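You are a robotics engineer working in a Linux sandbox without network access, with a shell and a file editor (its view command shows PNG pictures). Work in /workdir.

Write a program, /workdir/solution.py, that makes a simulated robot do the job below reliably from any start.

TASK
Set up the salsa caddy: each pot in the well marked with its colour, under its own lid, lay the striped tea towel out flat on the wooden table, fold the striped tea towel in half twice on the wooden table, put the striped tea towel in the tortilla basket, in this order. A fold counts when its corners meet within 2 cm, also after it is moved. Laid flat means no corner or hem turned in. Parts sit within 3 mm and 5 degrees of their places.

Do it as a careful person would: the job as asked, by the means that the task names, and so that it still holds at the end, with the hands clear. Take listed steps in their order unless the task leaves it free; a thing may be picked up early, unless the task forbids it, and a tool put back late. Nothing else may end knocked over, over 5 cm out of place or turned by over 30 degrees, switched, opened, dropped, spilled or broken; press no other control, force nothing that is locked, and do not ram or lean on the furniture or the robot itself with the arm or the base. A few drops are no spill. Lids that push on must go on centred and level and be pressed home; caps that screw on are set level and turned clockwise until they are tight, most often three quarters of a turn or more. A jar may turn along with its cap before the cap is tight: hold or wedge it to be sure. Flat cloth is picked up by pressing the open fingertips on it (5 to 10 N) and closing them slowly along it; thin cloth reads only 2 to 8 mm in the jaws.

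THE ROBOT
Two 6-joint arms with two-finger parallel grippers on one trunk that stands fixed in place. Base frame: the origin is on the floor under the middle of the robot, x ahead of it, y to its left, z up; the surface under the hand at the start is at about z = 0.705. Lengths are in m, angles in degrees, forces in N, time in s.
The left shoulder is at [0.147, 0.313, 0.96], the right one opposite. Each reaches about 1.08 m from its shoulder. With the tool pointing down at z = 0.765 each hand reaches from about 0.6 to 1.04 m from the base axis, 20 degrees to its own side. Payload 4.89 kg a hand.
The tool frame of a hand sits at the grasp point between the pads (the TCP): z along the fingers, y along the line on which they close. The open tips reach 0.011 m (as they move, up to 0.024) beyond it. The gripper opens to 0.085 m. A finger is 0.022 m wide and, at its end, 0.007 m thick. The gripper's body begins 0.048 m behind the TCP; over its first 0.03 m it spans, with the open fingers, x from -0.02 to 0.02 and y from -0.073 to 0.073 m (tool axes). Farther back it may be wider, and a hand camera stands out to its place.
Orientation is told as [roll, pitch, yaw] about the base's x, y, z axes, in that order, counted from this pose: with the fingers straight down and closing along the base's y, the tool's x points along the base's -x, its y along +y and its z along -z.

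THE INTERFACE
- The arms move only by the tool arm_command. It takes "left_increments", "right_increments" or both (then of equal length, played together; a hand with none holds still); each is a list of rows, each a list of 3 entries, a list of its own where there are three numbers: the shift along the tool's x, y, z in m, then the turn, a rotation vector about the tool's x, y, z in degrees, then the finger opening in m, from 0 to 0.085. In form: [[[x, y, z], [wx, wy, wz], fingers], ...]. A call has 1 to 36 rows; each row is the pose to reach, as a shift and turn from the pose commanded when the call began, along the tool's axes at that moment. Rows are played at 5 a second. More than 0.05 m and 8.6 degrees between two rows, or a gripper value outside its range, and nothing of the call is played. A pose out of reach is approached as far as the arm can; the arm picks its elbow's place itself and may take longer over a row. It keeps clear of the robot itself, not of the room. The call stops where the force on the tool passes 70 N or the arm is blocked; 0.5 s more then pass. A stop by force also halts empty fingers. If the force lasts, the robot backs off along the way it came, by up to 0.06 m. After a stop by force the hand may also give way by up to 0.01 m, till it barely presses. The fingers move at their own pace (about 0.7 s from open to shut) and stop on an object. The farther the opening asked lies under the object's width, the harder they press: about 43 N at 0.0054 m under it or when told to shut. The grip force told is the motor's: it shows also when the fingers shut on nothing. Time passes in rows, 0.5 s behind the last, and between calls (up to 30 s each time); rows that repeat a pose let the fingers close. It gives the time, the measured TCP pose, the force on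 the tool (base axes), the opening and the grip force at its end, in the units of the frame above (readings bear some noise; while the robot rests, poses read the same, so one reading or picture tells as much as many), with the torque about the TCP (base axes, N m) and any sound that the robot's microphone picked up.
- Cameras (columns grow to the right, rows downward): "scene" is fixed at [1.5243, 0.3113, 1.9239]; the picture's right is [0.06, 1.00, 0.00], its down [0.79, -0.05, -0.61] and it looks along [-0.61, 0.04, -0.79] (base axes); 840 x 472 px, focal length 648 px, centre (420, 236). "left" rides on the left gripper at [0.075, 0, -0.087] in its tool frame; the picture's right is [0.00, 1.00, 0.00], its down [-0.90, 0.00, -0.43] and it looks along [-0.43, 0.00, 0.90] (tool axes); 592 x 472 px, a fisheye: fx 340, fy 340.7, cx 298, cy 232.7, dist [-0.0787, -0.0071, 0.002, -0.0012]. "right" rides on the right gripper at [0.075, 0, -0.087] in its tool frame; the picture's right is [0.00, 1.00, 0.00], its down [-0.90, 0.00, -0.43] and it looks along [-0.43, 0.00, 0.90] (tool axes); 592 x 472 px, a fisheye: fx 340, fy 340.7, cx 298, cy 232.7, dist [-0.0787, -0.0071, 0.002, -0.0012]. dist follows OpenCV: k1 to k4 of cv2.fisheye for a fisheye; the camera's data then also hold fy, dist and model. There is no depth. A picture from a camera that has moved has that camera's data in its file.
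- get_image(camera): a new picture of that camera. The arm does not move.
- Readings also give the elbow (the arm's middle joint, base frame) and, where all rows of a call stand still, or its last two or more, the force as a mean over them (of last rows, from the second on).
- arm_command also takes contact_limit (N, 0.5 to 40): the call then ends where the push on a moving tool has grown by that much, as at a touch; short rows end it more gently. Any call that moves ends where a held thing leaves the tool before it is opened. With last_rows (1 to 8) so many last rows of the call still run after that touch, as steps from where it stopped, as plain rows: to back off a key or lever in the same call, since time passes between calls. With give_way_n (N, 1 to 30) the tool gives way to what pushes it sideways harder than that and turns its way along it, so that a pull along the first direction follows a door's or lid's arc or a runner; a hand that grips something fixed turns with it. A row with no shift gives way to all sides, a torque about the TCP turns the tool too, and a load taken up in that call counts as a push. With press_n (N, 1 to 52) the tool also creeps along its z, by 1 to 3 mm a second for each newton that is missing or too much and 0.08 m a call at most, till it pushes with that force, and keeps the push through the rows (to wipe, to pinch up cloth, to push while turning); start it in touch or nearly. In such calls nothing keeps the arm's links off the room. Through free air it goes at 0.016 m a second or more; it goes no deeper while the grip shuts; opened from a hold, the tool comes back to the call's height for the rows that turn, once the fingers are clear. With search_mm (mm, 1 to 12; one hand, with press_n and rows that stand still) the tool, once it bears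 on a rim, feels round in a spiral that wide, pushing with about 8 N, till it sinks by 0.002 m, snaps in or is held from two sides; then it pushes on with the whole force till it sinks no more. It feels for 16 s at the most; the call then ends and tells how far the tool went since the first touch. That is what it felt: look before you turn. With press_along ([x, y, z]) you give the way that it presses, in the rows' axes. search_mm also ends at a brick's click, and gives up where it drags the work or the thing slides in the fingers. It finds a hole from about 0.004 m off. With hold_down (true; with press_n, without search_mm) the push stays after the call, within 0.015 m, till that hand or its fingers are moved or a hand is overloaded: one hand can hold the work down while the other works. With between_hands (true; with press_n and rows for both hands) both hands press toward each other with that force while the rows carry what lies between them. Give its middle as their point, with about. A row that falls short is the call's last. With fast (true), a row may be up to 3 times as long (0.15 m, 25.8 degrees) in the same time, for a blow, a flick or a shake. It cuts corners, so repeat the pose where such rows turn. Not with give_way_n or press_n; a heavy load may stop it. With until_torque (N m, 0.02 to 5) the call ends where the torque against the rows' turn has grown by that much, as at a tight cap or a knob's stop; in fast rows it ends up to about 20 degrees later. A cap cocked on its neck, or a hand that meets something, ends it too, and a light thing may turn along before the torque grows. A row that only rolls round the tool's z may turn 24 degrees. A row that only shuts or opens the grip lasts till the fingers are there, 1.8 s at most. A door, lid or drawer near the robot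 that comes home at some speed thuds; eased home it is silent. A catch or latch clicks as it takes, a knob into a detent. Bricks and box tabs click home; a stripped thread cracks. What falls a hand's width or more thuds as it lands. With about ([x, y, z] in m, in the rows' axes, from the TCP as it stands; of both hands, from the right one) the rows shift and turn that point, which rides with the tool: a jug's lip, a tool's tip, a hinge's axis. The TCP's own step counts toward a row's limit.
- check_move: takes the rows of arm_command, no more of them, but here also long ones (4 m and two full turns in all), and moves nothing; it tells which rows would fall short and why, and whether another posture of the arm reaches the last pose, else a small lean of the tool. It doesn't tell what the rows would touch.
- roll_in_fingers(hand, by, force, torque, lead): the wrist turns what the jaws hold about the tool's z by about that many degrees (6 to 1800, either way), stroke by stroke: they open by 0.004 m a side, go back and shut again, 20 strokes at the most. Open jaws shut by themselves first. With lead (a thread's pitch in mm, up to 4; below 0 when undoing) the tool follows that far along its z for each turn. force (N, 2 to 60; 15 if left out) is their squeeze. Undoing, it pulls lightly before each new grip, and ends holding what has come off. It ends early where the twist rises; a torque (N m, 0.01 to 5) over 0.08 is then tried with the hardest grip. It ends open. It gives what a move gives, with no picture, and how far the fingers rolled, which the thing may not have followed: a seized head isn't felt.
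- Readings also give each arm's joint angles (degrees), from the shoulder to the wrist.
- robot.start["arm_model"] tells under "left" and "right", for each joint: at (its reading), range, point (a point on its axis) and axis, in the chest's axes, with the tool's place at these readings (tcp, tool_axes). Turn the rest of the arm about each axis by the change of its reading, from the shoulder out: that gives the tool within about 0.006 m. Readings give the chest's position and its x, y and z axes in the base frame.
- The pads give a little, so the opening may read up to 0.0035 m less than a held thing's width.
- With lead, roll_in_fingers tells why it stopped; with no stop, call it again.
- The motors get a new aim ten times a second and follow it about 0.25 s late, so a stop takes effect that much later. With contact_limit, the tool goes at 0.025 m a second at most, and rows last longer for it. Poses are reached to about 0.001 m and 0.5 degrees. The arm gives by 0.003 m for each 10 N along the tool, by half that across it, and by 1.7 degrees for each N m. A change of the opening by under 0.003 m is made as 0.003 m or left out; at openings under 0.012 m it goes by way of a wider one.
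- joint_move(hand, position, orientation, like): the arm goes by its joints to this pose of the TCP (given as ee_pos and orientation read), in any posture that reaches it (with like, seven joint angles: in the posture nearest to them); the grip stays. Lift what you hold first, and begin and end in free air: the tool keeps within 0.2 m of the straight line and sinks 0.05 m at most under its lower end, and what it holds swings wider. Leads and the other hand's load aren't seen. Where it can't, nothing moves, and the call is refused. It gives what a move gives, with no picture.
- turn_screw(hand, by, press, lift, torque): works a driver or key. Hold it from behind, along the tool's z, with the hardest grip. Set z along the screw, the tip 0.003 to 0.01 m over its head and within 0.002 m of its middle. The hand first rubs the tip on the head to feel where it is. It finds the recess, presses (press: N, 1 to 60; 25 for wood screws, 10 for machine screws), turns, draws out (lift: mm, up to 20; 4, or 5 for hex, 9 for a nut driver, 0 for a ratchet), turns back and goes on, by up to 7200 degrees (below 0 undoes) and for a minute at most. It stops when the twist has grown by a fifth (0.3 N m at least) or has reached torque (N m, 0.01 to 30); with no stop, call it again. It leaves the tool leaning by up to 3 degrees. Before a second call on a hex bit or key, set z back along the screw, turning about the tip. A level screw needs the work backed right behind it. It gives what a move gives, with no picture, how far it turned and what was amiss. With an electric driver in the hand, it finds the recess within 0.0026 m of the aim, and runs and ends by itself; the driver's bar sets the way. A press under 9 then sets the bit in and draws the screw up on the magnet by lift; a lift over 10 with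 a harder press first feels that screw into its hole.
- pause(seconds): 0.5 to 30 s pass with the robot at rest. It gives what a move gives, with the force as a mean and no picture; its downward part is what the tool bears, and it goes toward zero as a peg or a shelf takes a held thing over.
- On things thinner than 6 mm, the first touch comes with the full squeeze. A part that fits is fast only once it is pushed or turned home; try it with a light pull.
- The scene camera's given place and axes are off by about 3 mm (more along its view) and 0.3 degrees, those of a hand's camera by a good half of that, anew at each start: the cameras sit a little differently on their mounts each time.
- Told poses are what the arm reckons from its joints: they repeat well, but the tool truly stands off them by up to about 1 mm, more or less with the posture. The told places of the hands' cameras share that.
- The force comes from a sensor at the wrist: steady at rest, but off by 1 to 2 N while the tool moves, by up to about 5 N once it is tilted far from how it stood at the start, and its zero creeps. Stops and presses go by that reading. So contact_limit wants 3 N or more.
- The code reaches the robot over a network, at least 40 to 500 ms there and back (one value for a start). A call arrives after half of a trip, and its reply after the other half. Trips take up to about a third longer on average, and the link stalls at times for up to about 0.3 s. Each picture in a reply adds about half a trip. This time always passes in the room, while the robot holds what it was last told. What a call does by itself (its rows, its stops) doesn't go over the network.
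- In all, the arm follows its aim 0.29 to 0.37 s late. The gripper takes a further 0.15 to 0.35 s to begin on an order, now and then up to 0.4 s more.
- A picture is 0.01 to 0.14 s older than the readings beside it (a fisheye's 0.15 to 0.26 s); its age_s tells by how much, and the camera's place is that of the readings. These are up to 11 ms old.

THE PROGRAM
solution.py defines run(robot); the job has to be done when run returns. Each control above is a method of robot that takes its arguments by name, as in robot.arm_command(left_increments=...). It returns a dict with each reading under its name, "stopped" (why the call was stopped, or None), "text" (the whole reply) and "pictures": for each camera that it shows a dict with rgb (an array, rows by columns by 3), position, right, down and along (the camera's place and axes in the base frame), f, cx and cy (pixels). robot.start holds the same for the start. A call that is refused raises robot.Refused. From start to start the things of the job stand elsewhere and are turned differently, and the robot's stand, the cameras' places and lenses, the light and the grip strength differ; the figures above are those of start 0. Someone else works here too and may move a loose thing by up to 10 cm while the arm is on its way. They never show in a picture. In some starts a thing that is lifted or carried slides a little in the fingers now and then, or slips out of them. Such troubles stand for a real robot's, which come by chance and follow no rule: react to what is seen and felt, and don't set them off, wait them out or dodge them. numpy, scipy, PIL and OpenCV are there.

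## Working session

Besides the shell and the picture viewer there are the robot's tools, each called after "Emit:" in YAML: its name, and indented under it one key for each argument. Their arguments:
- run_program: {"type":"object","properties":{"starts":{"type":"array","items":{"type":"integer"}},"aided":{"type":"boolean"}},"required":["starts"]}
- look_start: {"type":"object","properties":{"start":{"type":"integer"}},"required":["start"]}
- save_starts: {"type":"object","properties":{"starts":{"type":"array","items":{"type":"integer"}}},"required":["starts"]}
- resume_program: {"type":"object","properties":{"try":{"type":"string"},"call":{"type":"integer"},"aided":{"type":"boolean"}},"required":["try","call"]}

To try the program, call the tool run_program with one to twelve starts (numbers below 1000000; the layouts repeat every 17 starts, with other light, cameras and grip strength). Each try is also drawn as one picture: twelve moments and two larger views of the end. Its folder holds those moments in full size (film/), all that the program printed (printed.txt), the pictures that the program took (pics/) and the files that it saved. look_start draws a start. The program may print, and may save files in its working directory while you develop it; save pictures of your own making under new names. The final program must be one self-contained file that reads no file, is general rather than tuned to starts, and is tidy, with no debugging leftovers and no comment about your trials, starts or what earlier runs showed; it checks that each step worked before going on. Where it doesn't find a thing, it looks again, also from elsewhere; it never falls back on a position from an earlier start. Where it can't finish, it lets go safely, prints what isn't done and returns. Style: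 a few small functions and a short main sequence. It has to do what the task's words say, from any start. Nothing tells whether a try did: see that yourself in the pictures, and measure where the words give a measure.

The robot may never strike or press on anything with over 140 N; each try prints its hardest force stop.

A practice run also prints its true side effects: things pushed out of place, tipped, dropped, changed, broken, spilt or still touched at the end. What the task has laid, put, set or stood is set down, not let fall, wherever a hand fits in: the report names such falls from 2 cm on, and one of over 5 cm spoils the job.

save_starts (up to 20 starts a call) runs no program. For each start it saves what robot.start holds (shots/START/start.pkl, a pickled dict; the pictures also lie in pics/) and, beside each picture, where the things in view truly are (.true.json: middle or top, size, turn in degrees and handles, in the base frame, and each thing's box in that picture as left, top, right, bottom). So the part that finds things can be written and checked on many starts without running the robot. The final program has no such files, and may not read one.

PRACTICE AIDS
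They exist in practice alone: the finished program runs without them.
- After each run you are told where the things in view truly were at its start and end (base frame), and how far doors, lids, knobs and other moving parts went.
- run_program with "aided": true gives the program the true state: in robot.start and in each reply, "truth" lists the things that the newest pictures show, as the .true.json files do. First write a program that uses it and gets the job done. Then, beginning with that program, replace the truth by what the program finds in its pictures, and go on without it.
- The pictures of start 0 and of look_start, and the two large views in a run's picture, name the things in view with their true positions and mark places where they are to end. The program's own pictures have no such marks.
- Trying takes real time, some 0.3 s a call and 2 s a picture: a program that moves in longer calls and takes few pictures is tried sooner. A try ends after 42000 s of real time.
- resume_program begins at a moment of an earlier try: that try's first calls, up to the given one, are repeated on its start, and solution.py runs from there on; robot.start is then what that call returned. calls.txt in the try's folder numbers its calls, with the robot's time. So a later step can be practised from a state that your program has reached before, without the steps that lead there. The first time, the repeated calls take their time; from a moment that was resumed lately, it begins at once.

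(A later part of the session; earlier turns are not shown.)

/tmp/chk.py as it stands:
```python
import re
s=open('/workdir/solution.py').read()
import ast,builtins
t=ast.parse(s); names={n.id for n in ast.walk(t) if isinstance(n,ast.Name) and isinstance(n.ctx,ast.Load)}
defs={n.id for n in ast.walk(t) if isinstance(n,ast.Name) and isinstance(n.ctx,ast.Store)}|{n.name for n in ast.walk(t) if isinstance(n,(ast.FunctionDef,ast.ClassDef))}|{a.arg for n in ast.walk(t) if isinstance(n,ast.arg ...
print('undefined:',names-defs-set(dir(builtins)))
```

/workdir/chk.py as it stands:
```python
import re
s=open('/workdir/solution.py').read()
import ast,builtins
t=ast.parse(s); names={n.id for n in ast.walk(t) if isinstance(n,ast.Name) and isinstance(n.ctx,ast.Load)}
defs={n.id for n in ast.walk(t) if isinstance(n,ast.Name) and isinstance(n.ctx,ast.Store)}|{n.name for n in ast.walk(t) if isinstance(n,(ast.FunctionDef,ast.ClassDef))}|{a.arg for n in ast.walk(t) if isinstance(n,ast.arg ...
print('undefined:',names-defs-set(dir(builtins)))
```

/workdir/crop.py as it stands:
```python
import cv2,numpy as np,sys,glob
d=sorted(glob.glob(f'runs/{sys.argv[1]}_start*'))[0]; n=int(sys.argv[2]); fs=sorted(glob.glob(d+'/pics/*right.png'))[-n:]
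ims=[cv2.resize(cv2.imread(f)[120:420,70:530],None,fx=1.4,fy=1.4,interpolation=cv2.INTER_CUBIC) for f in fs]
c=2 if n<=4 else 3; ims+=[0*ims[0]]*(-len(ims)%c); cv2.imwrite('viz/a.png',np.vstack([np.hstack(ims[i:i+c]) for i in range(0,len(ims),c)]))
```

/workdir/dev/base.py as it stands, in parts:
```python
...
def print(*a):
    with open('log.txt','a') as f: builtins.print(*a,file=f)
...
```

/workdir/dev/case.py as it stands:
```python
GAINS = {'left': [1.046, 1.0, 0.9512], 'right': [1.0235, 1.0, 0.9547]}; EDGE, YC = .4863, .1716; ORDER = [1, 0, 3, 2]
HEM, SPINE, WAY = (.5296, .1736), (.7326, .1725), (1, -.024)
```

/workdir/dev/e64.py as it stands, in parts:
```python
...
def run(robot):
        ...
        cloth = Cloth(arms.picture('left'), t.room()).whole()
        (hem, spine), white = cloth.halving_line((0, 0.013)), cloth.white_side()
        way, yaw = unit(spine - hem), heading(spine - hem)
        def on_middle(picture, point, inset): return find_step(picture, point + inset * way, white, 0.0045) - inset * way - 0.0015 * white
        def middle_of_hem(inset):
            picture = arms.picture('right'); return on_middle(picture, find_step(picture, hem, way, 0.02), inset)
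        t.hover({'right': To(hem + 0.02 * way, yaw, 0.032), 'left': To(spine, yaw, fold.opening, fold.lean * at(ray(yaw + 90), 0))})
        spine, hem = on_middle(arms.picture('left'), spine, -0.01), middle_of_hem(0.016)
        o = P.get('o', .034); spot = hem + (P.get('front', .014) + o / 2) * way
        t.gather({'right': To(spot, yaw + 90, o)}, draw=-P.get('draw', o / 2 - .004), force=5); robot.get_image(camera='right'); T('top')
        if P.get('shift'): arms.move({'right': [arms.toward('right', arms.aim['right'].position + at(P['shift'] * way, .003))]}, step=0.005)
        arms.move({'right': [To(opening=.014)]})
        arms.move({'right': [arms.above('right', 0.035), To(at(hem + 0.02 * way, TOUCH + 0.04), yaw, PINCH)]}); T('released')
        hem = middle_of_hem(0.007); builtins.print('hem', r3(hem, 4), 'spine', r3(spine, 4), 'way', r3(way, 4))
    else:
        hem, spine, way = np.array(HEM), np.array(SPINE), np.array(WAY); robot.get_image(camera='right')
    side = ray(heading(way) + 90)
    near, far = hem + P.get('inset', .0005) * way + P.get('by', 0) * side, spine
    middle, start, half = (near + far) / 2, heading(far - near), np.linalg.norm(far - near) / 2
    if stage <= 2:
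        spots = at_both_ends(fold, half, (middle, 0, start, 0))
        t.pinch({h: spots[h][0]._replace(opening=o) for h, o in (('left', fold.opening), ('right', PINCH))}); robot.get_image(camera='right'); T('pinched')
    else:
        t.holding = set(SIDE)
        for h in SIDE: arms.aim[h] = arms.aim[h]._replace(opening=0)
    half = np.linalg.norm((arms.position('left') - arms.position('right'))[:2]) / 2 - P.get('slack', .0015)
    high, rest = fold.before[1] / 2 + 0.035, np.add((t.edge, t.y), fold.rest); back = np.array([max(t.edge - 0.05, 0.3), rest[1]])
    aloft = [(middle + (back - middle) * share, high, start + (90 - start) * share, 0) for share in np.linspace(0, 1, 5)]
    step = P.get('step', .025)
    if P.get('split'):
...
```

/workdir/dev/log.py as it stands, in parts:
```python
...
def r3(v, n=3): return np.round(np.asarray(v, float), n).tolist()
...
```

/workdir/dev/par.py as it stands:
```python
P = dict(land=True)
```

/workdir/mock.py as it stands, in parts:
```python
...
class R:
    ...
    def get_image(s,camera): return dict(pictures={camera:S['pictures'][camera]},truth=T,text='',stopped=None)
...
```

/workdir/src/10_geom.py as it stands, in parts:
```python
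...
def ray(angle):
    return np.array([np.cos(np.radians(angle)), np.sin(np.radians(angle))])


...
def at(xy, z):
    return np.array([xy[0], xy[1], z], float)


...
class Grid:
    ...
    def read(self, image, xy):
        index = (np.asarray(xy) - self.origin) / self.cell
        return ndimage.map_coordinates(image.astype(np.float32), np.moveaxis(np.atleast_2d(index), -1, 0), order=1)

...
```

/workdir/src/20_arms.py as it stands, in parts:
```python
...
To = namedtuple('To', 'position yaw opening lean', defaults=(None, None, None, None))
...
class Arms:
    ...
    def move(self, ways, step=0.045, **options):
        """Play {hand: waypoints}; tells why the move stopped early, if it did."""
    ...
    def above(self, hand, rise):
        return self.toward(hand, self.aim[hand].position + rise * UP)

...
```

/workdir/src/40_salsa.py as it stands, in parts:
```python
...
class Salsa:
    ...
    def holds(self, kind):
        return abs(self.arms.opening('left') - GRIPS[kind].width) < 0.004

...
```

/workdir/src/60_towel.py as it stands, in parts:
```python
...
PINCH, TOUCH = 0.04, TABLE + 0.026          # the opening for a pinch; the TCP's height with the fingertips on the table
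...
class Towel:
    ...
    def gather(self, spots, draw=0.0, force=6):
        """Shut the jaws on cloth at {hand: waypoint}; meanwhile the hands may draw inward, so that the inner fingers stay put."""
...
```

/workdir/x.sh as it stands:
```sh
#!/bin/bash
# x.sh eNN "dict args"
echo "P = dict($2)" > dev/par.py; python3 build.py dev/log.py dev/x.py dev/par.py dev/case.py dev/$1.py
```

View /workdir/viz/b.png

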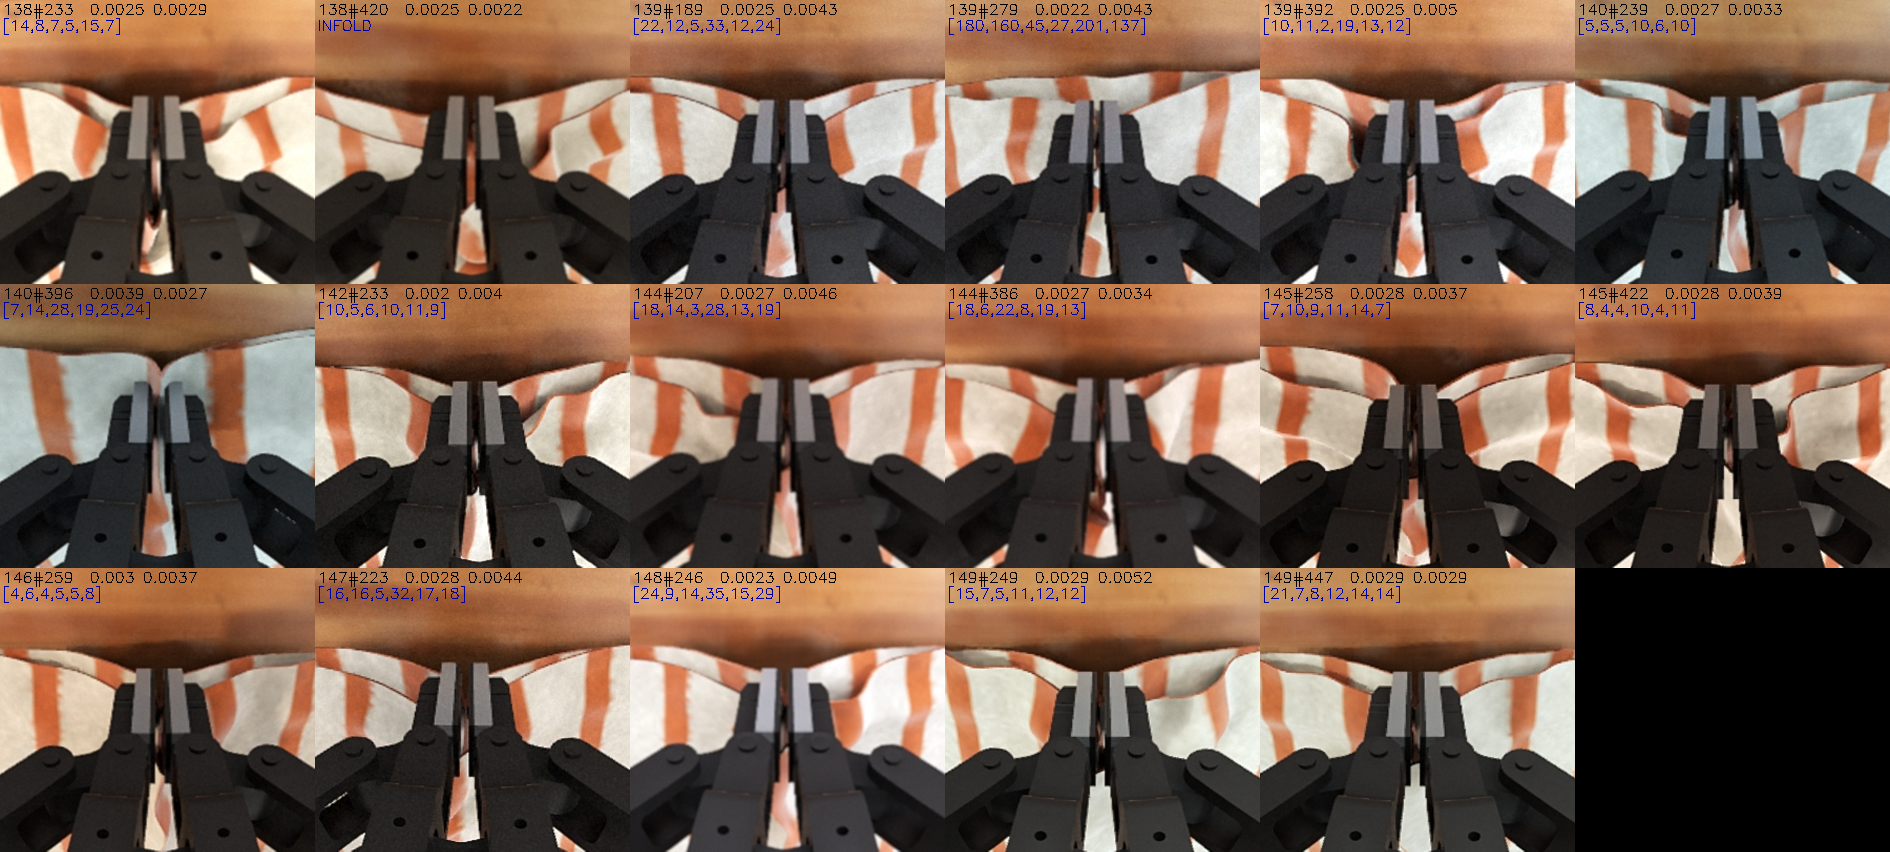

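View /workdir/viz/a.png

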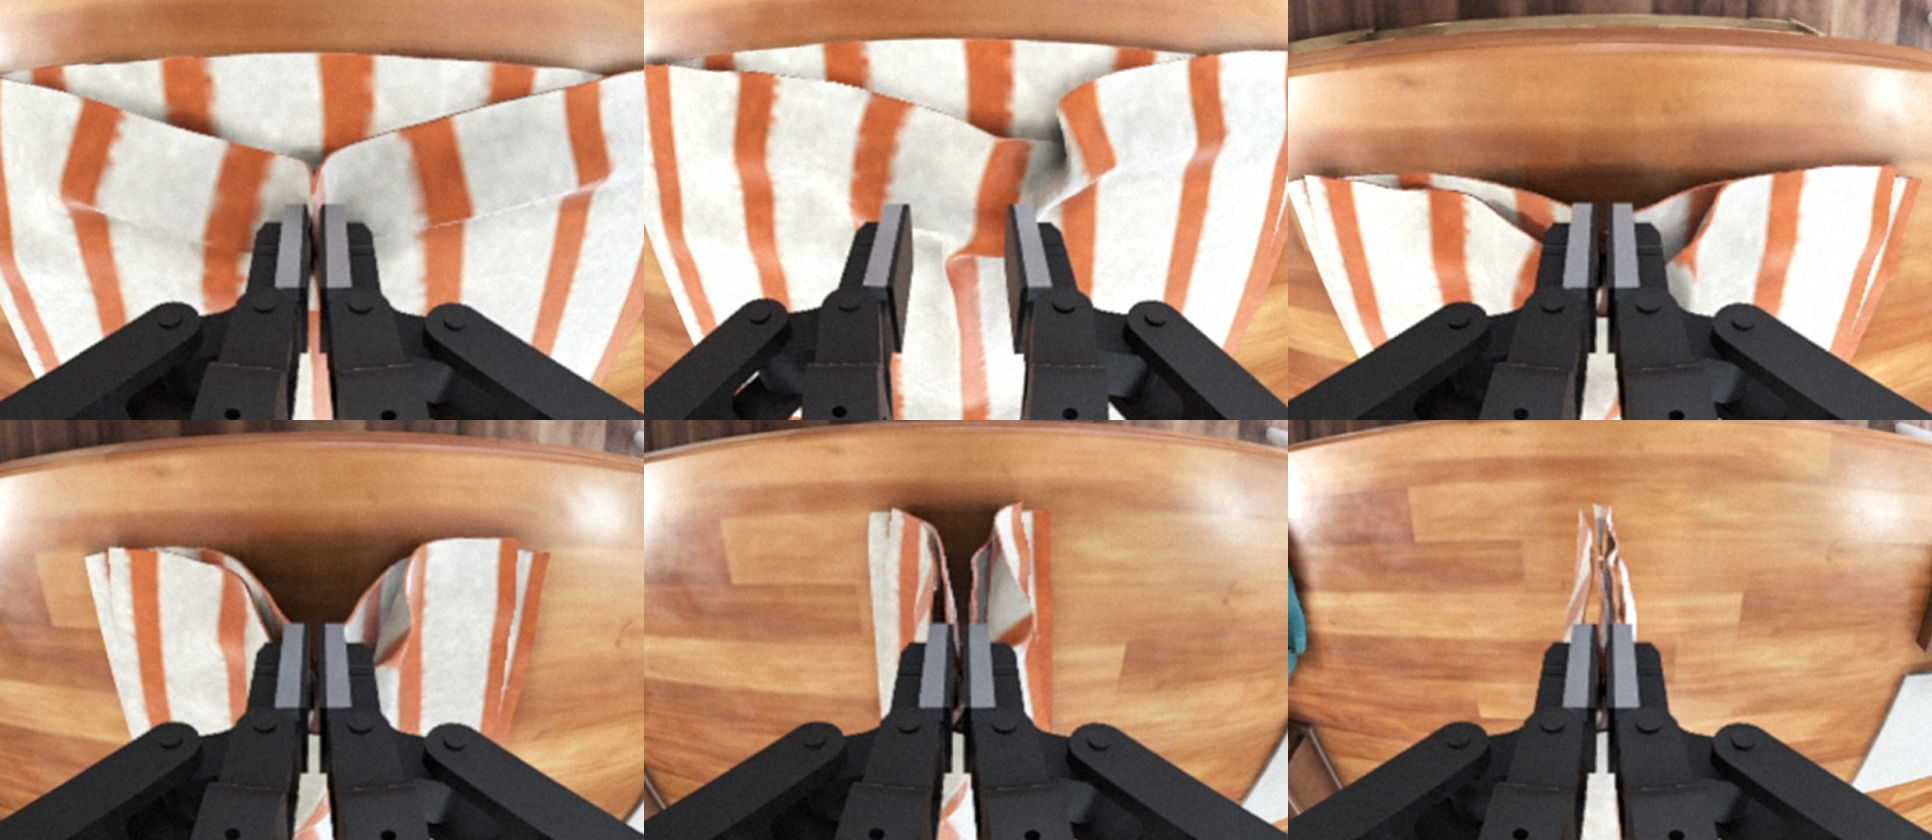

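```bash
cd /workdir && python3 - <<'E'
s=open('dev/e64.py').read()
a=s.index("        o = P.get('o'"); b=s.index("    else:\n        hem, spine, way =")
s=s[:a]+s[b:]
s=s.replace("('right', PINCH))}); robot","('right', P.get('o', .052)))}, force=P.get('force', 8)); robot")
open('dev/e66.py','w').write(s)
E
./x.sh e66 "land=True,inset=.012,o=.05,by=-.0025" && python3 chk.py
grep -n "slip\|left the tool\|leaves\|lost" runs/089_start1*/log.txt | cut -c1-260 | head -30
```

```text
undefined: set()
runs/089_start138/log.txt:884:#421 t=987/8609 l [0.5189,0.268,0.921] o=[0.0,12.0,41.0] F=[0.4,0.4,0.6] w=0.0022 g=33.9  stopped in row 14 (right hand): the held thing left the tool; the commanded pose is now the measured one
runs/089_start138/log.txt:885:#421 t=987/8609 r [0.3733,0.14,0.9201] o=[0.1,0.3,41.0] F=[0.2,0.2,-0.3] w=0.0 g=27.5  stopped in row 14 (right hand): the held thing left the tool; the commanded pose is now the measured one
runs/089_start141/log.txt:126:#94 t=152/643 l [0.5647,0.6693,0.8404] o=[0.0,0.1,0.1] F=[0.2,0.4,0.2] w=0.0072 g=0.1  stopped in row 4 (left hand): the held thing left the tool; the commanded pose is now the measured one
runs/089_start149/log.txt:43:#35 t=58/218 l [0.8169,0.4456,0.8295] o=[0.0,0.1,4.1] F=[-0.3,-0.2,-0.4] w=0.0476 g=0.0  stopped in row 1 (left hand): the held thing left the tool; the commanded pose is now the measured one
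```

Emit:
resume_program:
  try: "089_start139"
  call: 167
  aided: true

```text
start 139: the program ran to its end; ended at 378 s after 17 calls; force stops 0; side effects: none; picture: runs/094_start139/film.png
truly, at the start (base frame, m): salsa pot middle [0.844, 0.578, 0.738], turned -93.0 degrees; salsa lid middle [0.744, 0.497, 0.728], turned -93.0 degrees; salsa pot middle [0.824, 0.488, 0.738], turned 5.0 degrees; salsa lid middle [0.769, 0.674, 0.728], turned -80.0 degrees; salsa pot middle [0.849, 0.664, 0.738], turned -93.0 degrees; salsa lid middle [0.729, 0.573, 0.728], turned 91.0 degrees; striped tea towel middle [0.715, 0.18, 0.733], its own corners [[0.696, 0.145, 0.706], [0.665, 0.281, 0.706], [0.729, 0.262, 0.711], [0.722, 0.032, 0.706]], 22% lying open; wooden table top [0.836, -0.087, 0.705], turned 0.0 degrees; tortilla basket top [0.944, 0.252, 0.709], turned -80.0 degrees; salsa caddy middle [0.617, 0.57, 0.717], turned -90.0 degrees; teal gym shorts middle [0.62, -0.233, 0.74], its own corners (two of the hem, then the upper outer ends) [[0.669, -0.244, 0.706], [0.664, -0.127, 0.706], [0.553, -0.114, 0.71], [0.53, -0.262, 0.707]], the middle of its top edge [0.599, -0.156, 0.706], 18% lying open; salsa pot board middle [0.797, 0.581, 0.709], turned -93.0 degrees; coffee mill crank middle [0.84, -0.287, 0.903], turned to 0.0 degrees (shut 0.0, open 360.0); coffee mill drawer middle [0.818, -0.22, 0.737], slid to 0.0 (shut 0.0, open 0.075); coffee mill middle [0.84, -0.22, 0.788], turned -90.0 degrees
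truly, at the end (base frame, m): salsa pot middle [0.625, 0.641, 0.741], turned -3.0 degrees; salsa lid middle [0.625, 0.641, 0.773], turned -3.0 degrees; salsa pot middle [0.625, 0.571, 0.741], turned 65.0 degrees; salsa lid middle [0.625, 0.571, 0.773], turned 11.0 degrees; salsa pot middle [0.625, 0.501, 0.741], turned -138.0 degrees; salsa lid middle [0.626, 0.501, 0.773], turned -179.0 degrees; striped tea towel middle [0.607, 0.14, 0.709], its own corners [[0.543, 0.031, 0.706], [0.555, 0.029, 0.706], [0.527, 0.04, 0.709], [0.507, 0.054, 0.706]], 27% lying open; wooden table top [0.836, -0.087, 0.705], turned 0.0 degrees; tortilla basket top [0.976, 0.253, 0.709], turned -90.0 degrees; teal gym shorts middle [0.62, -0.233, 0.74], its own corners (two of the hem, then the upper outer ends) [[0.669, -0.244, 0.706], [0.663, -0.126, 0.706], [0.553, -0.114, 0.71], [0.53, -0.262, 0.707]], the middle of its top edge [0.599, -0.156, 0.706], 18% lying open; coffee mill drawer middle [0.818, -0.22, 0.737], slid to 0.0 (shut 0.0, open 0.075); coffee mill middle [0.84, -0.22, 0.788], turned -90.0 degrees; tortilla basket middle [0.976, 0.253, 0.725], turned -90.0 degrees; coffee pad middle [0.95, -0.125, 0.723], turned 0.0 degrees; coffee pad middle [0.95, -0.125, 0.711], turned 0.0 degrees; coffee mill crank middle [0.84, -0.287, 0.903], turned to 0.0 degrees (shut 0.0, open 360.0)
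truly, parts that move: coffee mill crank turns from 0 (shut) to 360 (open) degrees: 0 at the start, 0 to 0 on the way, 0 at the end; coffee mill drawer slides from 0 (shut) to 75 (open) mm: 0 at the start, 0 to 0 on the way, 0 at the end
#11 pinched w 0.0029 0.0032 side [-118,-120,145,138] along [-18,-17,-3,-6] drop [50,51,54,52]
#12 beyond w 0.0029 0.0032 side [-2,-1,2,8] along [-15,-15,11,-5] drop [151,158,192,168]
#17 landed w 0.0205 0.0202 side [129,141,177,157] along [-17,-15,8,-6] drop [161,161,161,158]
gap 0.054120236510939265
```

```bash
cd /workdir && python3 crop.py 094 3; for d in runs/089_start1*; do echo $d $(grep -c MISSING $d/log.txt) $(grep -o "stopped[^{]*" $d/log.txt | grep -v "force on the tool changed" | sed 's/stopped in row [0-9]*//' | cut -c1-70 | sort | uniq -c | tr '\n' ';'); done
```

```text
runs/089_start138 8 2 (right hand): the held thing left the tool; the commanded pose is now;
runs/089_start139 7
runs/089_start140 8
runs/089_start141 8 1 (left hand): the held thing left the tool; the commanded pose is now ;
runs/089_start142 8
runs/089_start143 7
runs/089_start144 7
runs/089_start145 8
runs/089_start146 9
runs/089_start147 7
runs/089_start148 7
runs/089_start149 9 1 (left hand): the held thing left the tool; the commanded pose is now ;
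```

View /workdir/viz/a.png

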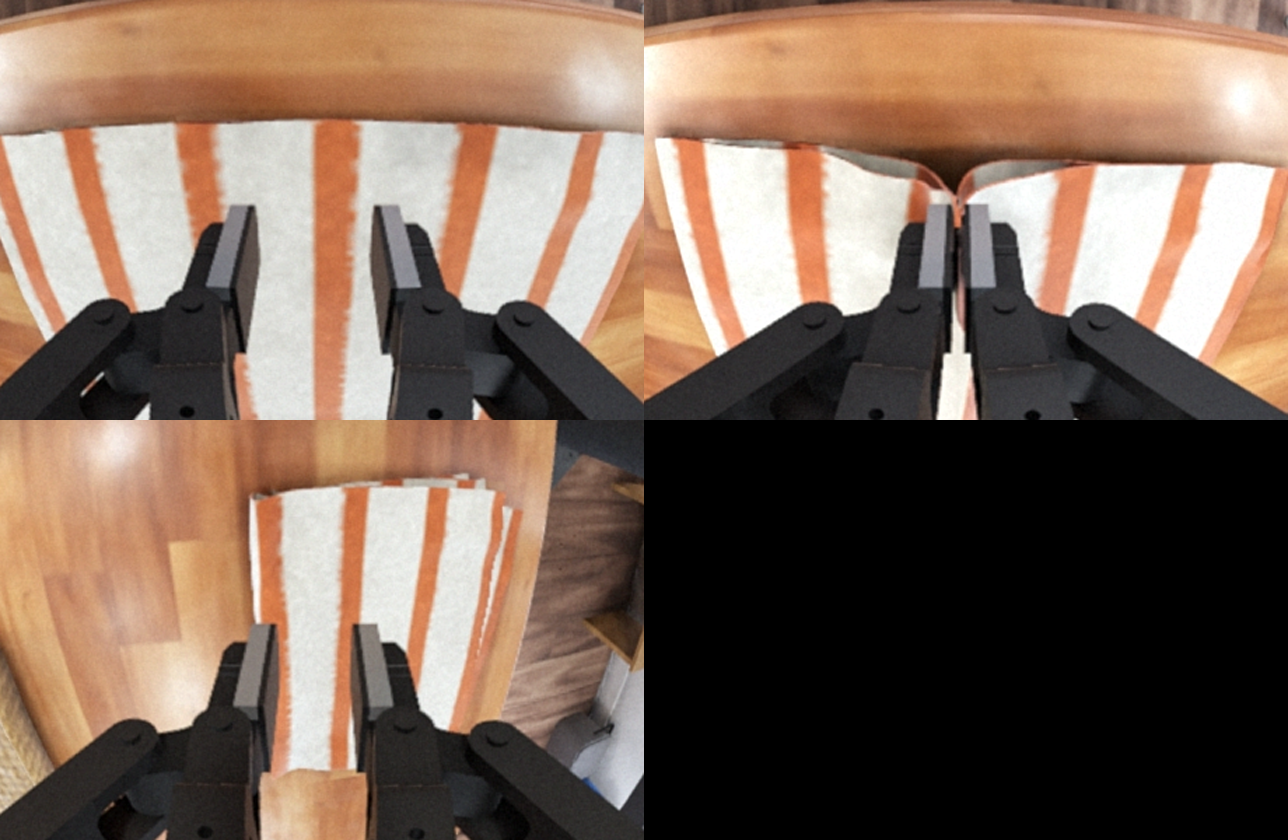

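```bash
cd /workdir; python3 - <<'E'
s=open('dev/e64.py').read()
a=s.index("        o = P.get('o'"); b=s.index("    else:\n        hem, spine, way =")
new='''        side = ray(yaw + 90); top = hem; deep = P.get('deep', .06); back = deep + P.get('back', .024)
        t.gather({'right': To(hem + deep * way + P.get('ty', 0) * side, yaw, P.get('o', .032))}, force=5); T('top')
        if not t.holds('right'): return
        arms.move({'right': [arms.above('right', P.get('up', .008)), To(at(hem + back * way, TOUCH + .004 + P.get('up', .008)))]}, step=0.005); T('back')
        hem = middle_of_hem(0.007); builtins.print('top', r3(top, 4), 'hem', r3(hem, 4), 'spine', r3(spine, 4), 'way', r3(way, 4))
        arms.move({'right': [To(at(hem + (back - .001) * way + P.get('dy', 0) * side, TOUCH + rise)) for rise in (.004 + P.get('up', .008), 0.005)]}, step=0.005)
        sm = P.get('smooth', .022)
        if sm:
            arms.move({'right': [To(), To()]}, press_n=5)
            arms.move({'right': [To(opening=o) for o in (0.01, sm, sm)]}, press_n=5)
        else:
            arms.move({'right': [To(opening=.014)]})
        arms.move({'right': [arms.above('right', 0.035), To(at(hem + .03 * way, TOUCH + .04))]}); robot.get_image(camera='right'); T('smoothed')
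'''
open('dev/e67.py','w').write(s[:a]+new+s[b:])
E
./x.sh e67 "land=False" && python3 chk.py
```

```text
undefined: set()
```

Emit:
resume_program:
  try: "089_start139"
  call: 167
  aided: true

```text
start 139: the program ran to its end; ended at 383 s after 24 calls; force stops 0; side effects: taco towel is still touched; picture: runs/095_start139/film.png
truly, at the start (base frame, m): salsa pot middle [0.844, 0.578, 0.738], turned -93.0 degrees; salsa lid middle [0.744, 0.497, 0.728], turned -93.0 degrees; salsa pot middle [0.824, 0.488, 0.738], turned 5.0 degrees; salsa lid middle [0.769, 0.674, 0.728], turned -80.0 degrees; salsa pot middle [0.849, 0.664, 0.738], turned -93.0 degrees; salsa lid middle [0.729, 0.573, 0.728], turned 91.0 degrees; striped tea towel middle [0.715, 0.18, 0.733], its own corners [[0.696, 0.145, 0.706], [0.665, 0.281, 0.706], [0.729, 0.262, 0.711], [0.722, 0.032, 0.706]], 22% lying open; wooden table top [0.836, -0.087, 0.705], turned 0.0 degrees; tortilla basket top [0.944, 0.252, 0.709], turned -80.0 degrees; salsa caddy middle [0.617, 0.57, 0.717], turned -90.0 degrees; teal gym shorts middle [0.62, -0.233, 0.74], its own corners (two of the hem, then the upper outer ends) [[0.669, -0.244, 0.706], [0.664, -0.127, 0.706], [0.553, -0.114, 0.71], [0.53, -0.262, 0.707]], the middle of its top edge [0.599, -0.156, 0.706], 18% lying open; salsa pot board middle [0.797, 0.581, 0.709], turned -93.0 degrees; coffee mill crank middle [0.84, -0.287, 0.903], turned to 0.0 degrees (shut 0.0, open 360.0); coffee mill drawer middle [0.818, -0.22, 0.737], slid to 0.0 (shut 0.0, open 0.075); coffee mill middle [0.84, -0.22, 0.788], turned -90.0 degrees
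truly, at the end (base frame, m): salsa pot middle [0.625, 0.641, 0.741], turned -3.0 degrees; salsa lid middle [0.625, 0.641, 0.773], turned -3.0 degrees; salsa pot middle [0.625, 0.571, 0.741], turned 65.0 degrees; salsa lid middle [0.625, 0.571, 0.773], turned 11.0 degrees; salsa pot middle [0.625, 0.501, 0.741], turned -138.0 degrees; salsa lid middle [0.626, 0.501, 0.773], turned -179.0 degrees; striped tea towel middle [0.436, 0.141, 0.713], its own corners [[0.441, 0.041, 0.633], [0.446, 0.032, 0.653], [0.426, 0.024, 0.665], [0.432, 0.041, 0.631]], 6% lying open; wooden table top [0.836, -0.087, 0.705], turned 0.0 degrees; tortilla basket top [0.976, 0.253, 0.709], turned -90.0 degrees; teal gym shorts middle [0.62, -0.233, 0.74], its own corners (two of the hem, then the upper outer ends) [[0.669, -0.244, 0.706], [0.663, -0.126, 0.706], [0.553, -0.114, 0.71], [0.53, -0.262, 0.707]], the middle of its top edge [0.599, -0.156, 0.706], 18% lying open; salsa caddy middle [0.617, 0.571, 0.717], turned -90.0 degrees
truly, parts that move: coffee mill crank turns from 0 (shut) to 360 (open) degrees: 0 at the start, 0 to 0 on the way, 0 at the end; coffee mill drawer slides from 0 (shut) to 75 (open) mm: 0 at the start, 0 to 0 on the way, 0 at the end
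#9 top w 0.0025 0.0479 side [-139,-147,158,138] along [-61,-54,-52,-61] drop [23,22,26,25]
#10 back w 0.0025 0.0479 side [-136,-146,159,137] along [-66,-58,-55,-66] drop [31,30,34,32]
top [0.5276, 0.1738] hem [0.5281, 0.1748] spine [0.7314, 0.1727] way [0.9998, -0.0198]
#16 smoothed w 0.0223 0.0479 side [-137,-147,158,136] along [-66,-58,-56,-66] drop [33,32,36,34]
#23 pinched w 0.0032 0.004 side [-116,-130,132,100] along [-8,1,-1,-17] drop [52,50,55,53]
#24 beyond w 0.0032 0.0036 side [-11,-6,3,10] along [-10,-1,-1,-18] drop [147,167,169,135]
```

```bash
cd /workdir && python3 crop.py 095 4
```

```text
(no output)
```

View /workdir/viz/a.png

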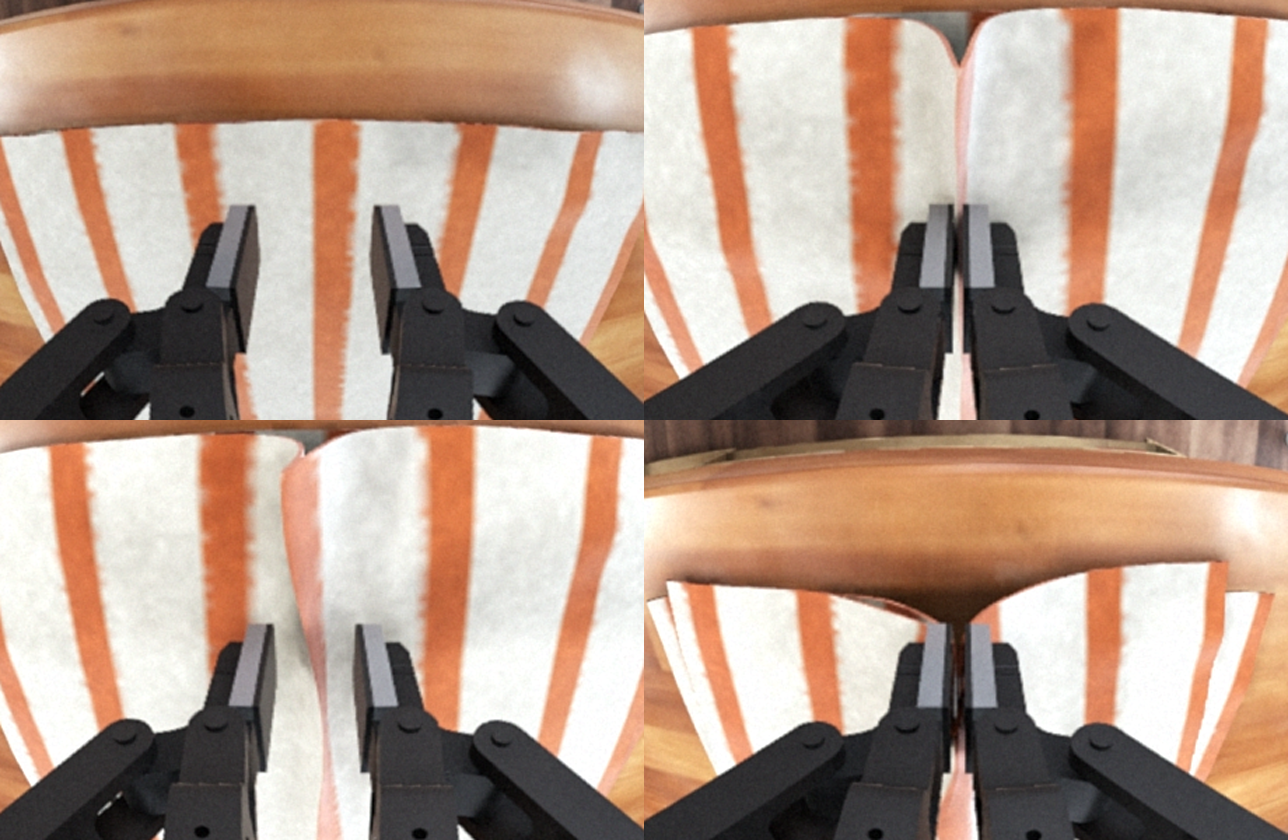

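```bash
cd /workdir; grep "^#10 \|^#12 " runs/095_start139/log.txt | cut -c1-250; cat seq.py; python3 seq.py 089 138 139 140 142 143 144 145 146 147 148 149 | cut -c1-1900
```

```text
#10 t=358/123 r [0.5873,0.1711,0.7397] o=[-0.1,0.1,-0.7] F=[-0.2,-0.2,0.4] w=0.0025 g=7.2  
#12 t=360/142 r [0.5872,0.1711,0.7396] o=[-0.1,0.1,-0.7] F=[-0.2,-0.3,0.5] w=0.0025 g=7.7  
import sys,re
run=sys.argv[1]
for s in sys.argv[2:]:
    out=[]; op=None; n=0
    for l in open(f'runs/{run}_start{s}/log.txt'):
        m=re.match(r'#(\d+)',l); n=int(m[1]) if m else n
        if 'TOWEL' in l: op=l.split('open ')[1].split()[0]
        if l.startswith('LOOK'): out.append(f"| #{n} {op} u{float(l.split()[2][:-1]):.1f}")
        elif l.startswith('DO'): out.append(''.join(l.split()[1:]))
        elif 'SPAN' in l: out.append(l.split()[1][1:4])
        elif l.startswith('FOLDED'): out.append('F'+l.split()[1][5:8])
        elif 'GAPS' in l: out.append(l.strip()[5:].replace(' ',''))
        elif l.startswith(('LOST',)): out.append(l.strip())
    print(s,' '.join(out))
138 | #118 0.18 u22.1 open .35 .34 | #169 0.61 u11.3 hem1.0 .33 | #183 0.96 u1.8 hem-1.0 .34 | #197 0.98 u0.6 F [8,5,316,314,321,309] F [14,8,7,5,15,7] F [12,6,9,6,15,5] | #294 0.26 u21.3 open .32 .44 | #337 0.58 u22.7 hem1.0 .29 | #351 0.98 u1.4 hem1.0 .34 | #365 0.98 u1.1 hem1.0 .34 | #379 0.98 u1.1 stroke1 | #384 0.98 u0.8 F [23,9,314,309,308,315] LOST IN FOLD F [65,43,30,112,70,73] LOST FOLD | #433 0.23 u21.8 open
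139 | #114 0.22 u21.9 open .44 | #139 0.57 u16.1 hem1.0 .34 | #153 0.99 u1.0 F [4,2,315,316,316,315] F [22,12,5,33,12,24] LOST FOLD | #204 0.27 u21.3 open .44 | #229 0.55 u552.5 hem1.0 .34 | #243 0.99 u0.8 F [4,11,312,318,321,309] F [180,160,45,27,201,137] LOST FOLD | #292 0.35 u19.2 open .43 | #317 0.39 u17.6 open .39 | #342 0.75 u10.1 hem1.0 .34 | #356 0.98 u1.0 F [4,7,314,314,313,315] F [10,11,2,19,13,12] F [7,14,1,16,14,7]
140 | #126 0.21 u22.5 open .37 .42 | #164 0.53 u13.3 open .41 | #189 0.55 u12.7 hem1.0 .34 | #203 0.97 u0.8 F [16,11,316,313,326,303] F [5,5,5,10,6,10] F [5,15,3,17,16,8] | #300 0.27 u20.7 open .37 .39 | #338 0.59 u16.6 hem1.0 .34 | #352 0.79 u7.0 hem-1.0 .34 | #366 0.98 u0.7 F [2,15,317,318,318,316] F [7,14,28,19,25,24] LOST FOLD | #409 0.27 u20.8 open .44 | #434 0.57 u208.1 hem1.0 .33 | #448 0.93 u1.6 hem1.0 .33 | #462 0.97 u2.5 hem1.0 .33
142 | #126 0.2 u22.1 open .21 .40 | #169 0.42 u16.2 hem1.0 .33 | #183 0.55 u12.4 hem-1.0 .34 | #197 0.99 u0.8 F [8,8,315,315,323,307] F [10,5,6,10,11,9] LOST FOLD | #248 0.26 u21.0 open .44 | #273 0.58 u45.2 hem1.0 .31 | #287 0.83 u8.4 hem-1.0 .34 | #301 0.93 u2.7 hem1.0 .31 | #315 0.93 u5.4 hem-1.0 .34 | #329 0.93 u2.9 hem1.0 .31 | #343 0.94 u5.5 hem1.0 .28 | #357 0.89 u6.0 hem-1.0 .34 | #371 0.94 u3.2 hem1.0 .31 | #385 0.94 u1.7 open .44 | #410 0.53 u13.3 hem1.0 .33 | #424 0.98 u1.0 hem1.0 .34 | #438 0.95 u1.0 hem1.0 .34 | #452 0.96 u0.7
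143 | #112 0.21 u22.4 open .43 | #137 0.42 u17.7 open .4 | #162 0.53 u13.1 hem-1.0 .25 | #176 0.51 u17.2 open .37 .35 | #214 0.66 u13.4 hem1.0 .25 | #228 0.82 u7.5 hem-1.0 .34 | #242 0.94 u2.6 hem-1.0 .34 | #256 0.95 u2.2 hem-1.0 .34 | #270 0.93 u2.0 hem-1.0 .34 | #284 0.96 u2.2 hem-1.0 .34 | #298 0.92 u2.7 hem-1.0 .34 | #312 0.96 u2.4 hem-1.0 .34 | #326 0.94 u2.3 open .44 | #351 0.57 u12.1 hem1.0 .30 | #365 0.8 u5.8 hem-1.0 .31 | #379 0.94 u2.1 hem1.0 .34 | #393 0.98 u1.2 stroke1 | #398 0.98 u1.4 hem1.0 .34 | #412 0.98 u1.4 hem-1.0 .34 | #426 0.98 u1.0 F [15,18,302,312,318,297]
144 | #114 0.2 u23.1 open .35 .43 | #157 0.64 u11.0 hem1.0 .34 | #171 1.0 u0.8 F [1,4,315,314,315,314] F [18,14,3,28,13,19] LOST FOLD | #222 0.26 u21.5 open .44 | #247 0.52 u35.1 hem1.0 .34 | #261 0.96 u1.9 hem1.0 .33 | #275 0.99 u2.1 hem-1.0 .34 | #289 0.98 u1.3 hem-1.0 .34 | #303 0.98 u1.3 hem-1.0 .34 | #317 1.0 u1.0 hem-1.0 .34 | #331 0.98 u1.2 stroke1 | #336 0.98 u1.1 hem1.0 .34 | #350 1.0 u0.8 F [2,6,315,318,320,313] F [18,6,22,8,19,13] LOST FOLD | #401 0.27 u21.0 open .44 | #426 0.52 u13.9 hem1.0 .21 | #440 0.62 u11.1 hem-1.0
145 | #132 0.24 u21.0 open .33 .43 | #175 0.56 u28.5 hem1.0 .35 | #189 0.92 u3.0 hem1.0 .34 | #203 0.94 u4.4 hem-1.0 .34 | #217 0.99 u1.1 stroke1 | #222 1.0 u0.7 F [4,5,316,316,320,312] F [7,10,9,11,14,7] F [6,16,4,11,12,9] LOST FOLD | #315 0.21 u22.2 open .20 .37 | #358 0.5 u14.7 hem1.0 .34 | #372 0.97 u1.1 hem1.0 .34 | #386 0.97 u0.7 F [9,7,316,315,323,308] F [8,4,4,10,4,11] F [8,5,2,10,5,9]
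146 | #138 0.21 u22.7 open .34 .44 | #181 0.58 u11.9 hem1.0 .34 | #195 0.98 u1.6 hem-1.0 .34 | #209 0.95 u1.6 hem1.0 .34 | #223 0.98 u0.8 F [4,3,315,315,315,315] F [4,6,4,5,5,8] LOST FOLD | #299 0.13 u24.8 open LOST | #322 0.13 u25.1 open .17 .24 | #370 0.48 u14.6 hem1.0 .34 | #384 0.97 u1.7 hem1.0 .33 | #398 0.96 u3.5 hem-1.0 .34 | #412 0.97 u2.5 stroke1 | #417 0.98 u1.8 hem-1.0 .34 | #431 0.98 u1.9 hem1.0 .33
147 | #135 0.22 u22.1 open .35 .42 | #173 0.6 u33.9 hem1.0 .34 | #187 0.99 u0.6 F [9,5,316,317,313,320] F [16,16,5,32,17,18] LOST FOLD | #238 0.27 u21.5 open .19 .21 | #286 0.32 u19.8 open .35 .39 | #324 0.52 u16.6 open .44 | #349 0.49 u14.7 hem1.0 .33 | #363 0.86 u5.4 hem-1.0 .33 | #377 0.96 u2.4 hem1.0 .33 | #391 0.98 u1.4 hem1.0 .33 | #405 0.97 u2.8 hem1.0 .31 | #419 0.95 u2.4 hem1.0 .3 | #433 0.96 u2.5 stroke1 | #438 0.98 u0.9
148 | #111 0.19 u23.1 open .34 .41 | #149 0.53 u13.6 hem1.0 .30 | #163 0.77 u9.6 hem-1.0 .34 | #177 0.96 u1.0 hem1.0 .34 | #191 0.99 u1.4 stroke1 | #196 0.99 u1.5 hem1.0 .34 | #210 0.99 u0.9 F [2,10,305,312,312,306] F [24,9,14,35,15,29] LOST FOLD | #261 0.26 u21.4 open .44 | #286 0.57 u12.7 hem1.0 .34 | #300 1.0 u1.6 hem-1.0 .34 | #314 0.98 u1.5 hem-1.0 .34 | #328 0.99 u1.3 stroke1 | #333 1.0 u1.4 hem-1.0 .34 | #347 1.0 u2.1 hem1.0 .34 | #361 0.99 u1.5 stroke1 | #366 0.99 u1.8 hem-1.0 .34 | #380 0.99 u1.5 open .40 | #405 0.58 u11.9 hem1.0 .28 | #419 0.93 u3.6 hem-1.0 .34 | #433 0.97 u1.5 hem1.0 .34 | #447 0.98 u1.9 stroke1 | #452 0.98 u1.9 hem-1.0 .33
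149 | #128 0.21 u22.7 open .36 .39 | #171 0.54 u13.2 hem1.0 .29 | #185 0.78 u7.3 hem1.0 .31 | #199 0.95 u1.4 hem-1.0 .34 | #213 0.99 u0.8 F [8,3,318,315,321,312] F [15,7,5,11,12,12] F [14,6,5,15,12,14] | #310 0.26 u20.4 open .26 .33 | #358 0.52 u15.7 open .44 | #383 0.56 u17.6 hem1.0 .33 | #397 0.94 u2.0 hem-1.0 .34 | #411 0.99 u0.8 F [9,5,316,315,321,310] F [21,7,8,12,14,14] LOST FOLD | #462 0.26 u21.2 open .44
```

```bash
cd /workdir && cat t54.py; python3 t54.py 089 146:383:431 147:376:438 148:299:380
```

```text
exec(open('t50.py').read().split("def cases")[0])
run=sys.argv[1]; ims=[]
for a in sys.argv[2:]:
    s,*ns=a.split(':'); E=events(run,s); d=f'runs/{run}_start{s}'; g=colour_gains(load(f'{d}/pics/000_left.png'))
    for n in map(int,ns):
        i=[k for k,(l,p,m) in enumerate(E) if p and m==n][0]; pic=balanced(load(E[i][1]),g)
        x,y,_=pic['position']; G=Grid((x-.13,x+.3),(y-.29,y+.29),.002); F=Grid((x-.13,x+.3),(y-.29,y+.29),.0016)
        im=sample(pic,F.points(TABLE+.002))[0][...,::-1].clip(0,255).astype(np.uint8).copy()
        U=lambda p: tuple(int(v) for v in ((np.asarray(p)[:2]-F.origin)/F.cell)[::-1])
        T=[t for t in truth(run,s,n) if 'towel' in t['name']]
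        if T:
            for k,c in enumerate(T[0]['own_corners']): cv2.circle(im,U(c),3,(0,160,0),-1); cv2.putText(im,str(k),U(np.add(c,.004)),0,.4,(0,110,0))
        seen=0
        for l,p,m in E[i+1:]:
            if l.startswith('LOOK') and seen: break
            seen|=l.startswith('LOOK')
            if "'contact_limit': 4" in l: cv2.circle(im,U(pos(l)),5,(255,0,0),2)
            if 'SPAN' in l or 'GRIP' in l: break
        cv2.putText(im,f'{s}#{n}',(2,14),0,.5,(0,0,0)); ims.append(im[:265,:360])
ims+=[0*ims[0]]*(-len(ims)%4); cv2.imwrite('viz/a.png',np.vstack([np.hstack(ims[i:i+4]) for i in range(0,len(ims),4)]))Traceback (most recent call last):
  File "/workdir/t54.py", line 6, in <module>
    i=[k for k,(l,p,m) in enumerate(E) if p and m==n][0]; pic=balanced(load(E[i][1]),g)
      ~~~~~~~~~~~~~~~~~~~~~~~~~~~~~~~~~~~~~~~~~~~~~~~^^^
IndexError: list index out of range
```

View /workdir/viz/a.png

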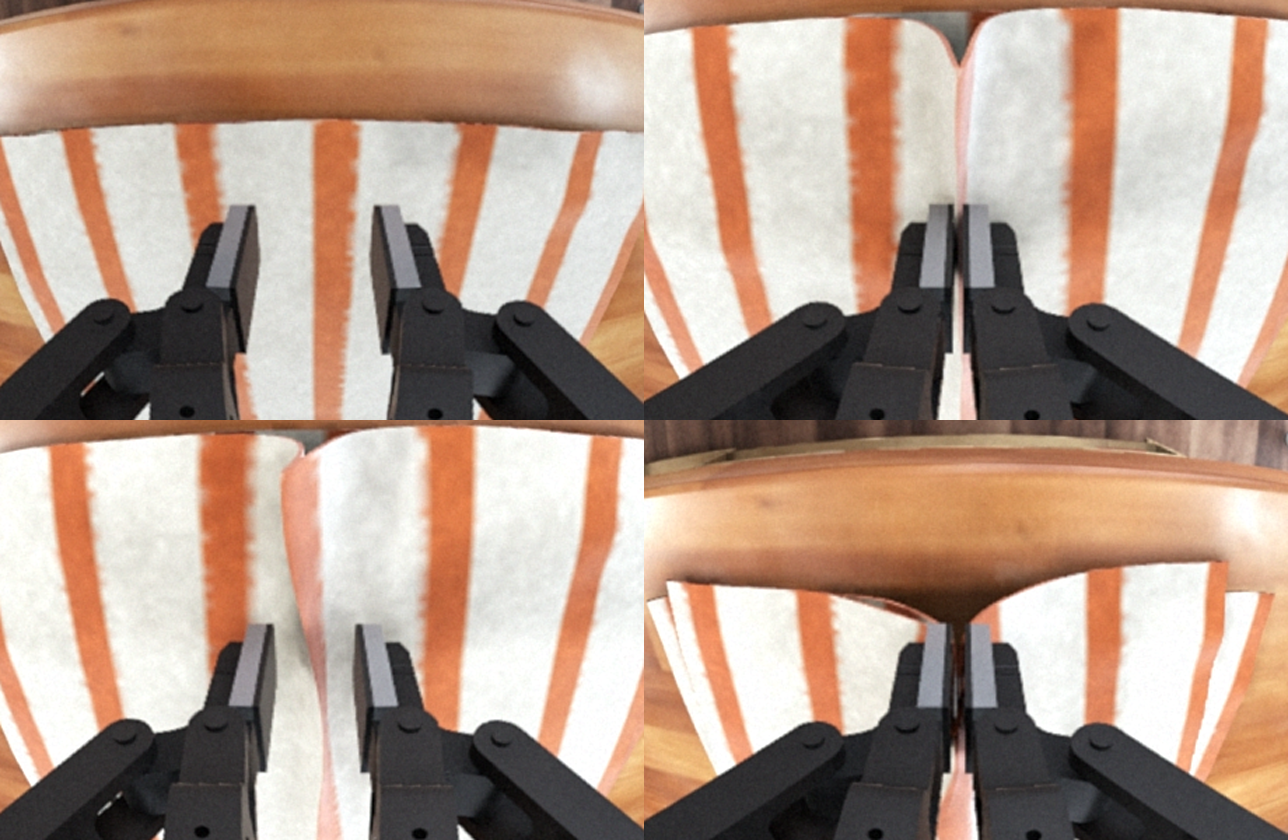

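```bash
cd /workdir && python3 t54.py 089 146:384:398:412:417:431 147:377:391:405:419:433:438 148:300:314:328:333:347:361:366:380:433
```

```text
(no output)
```

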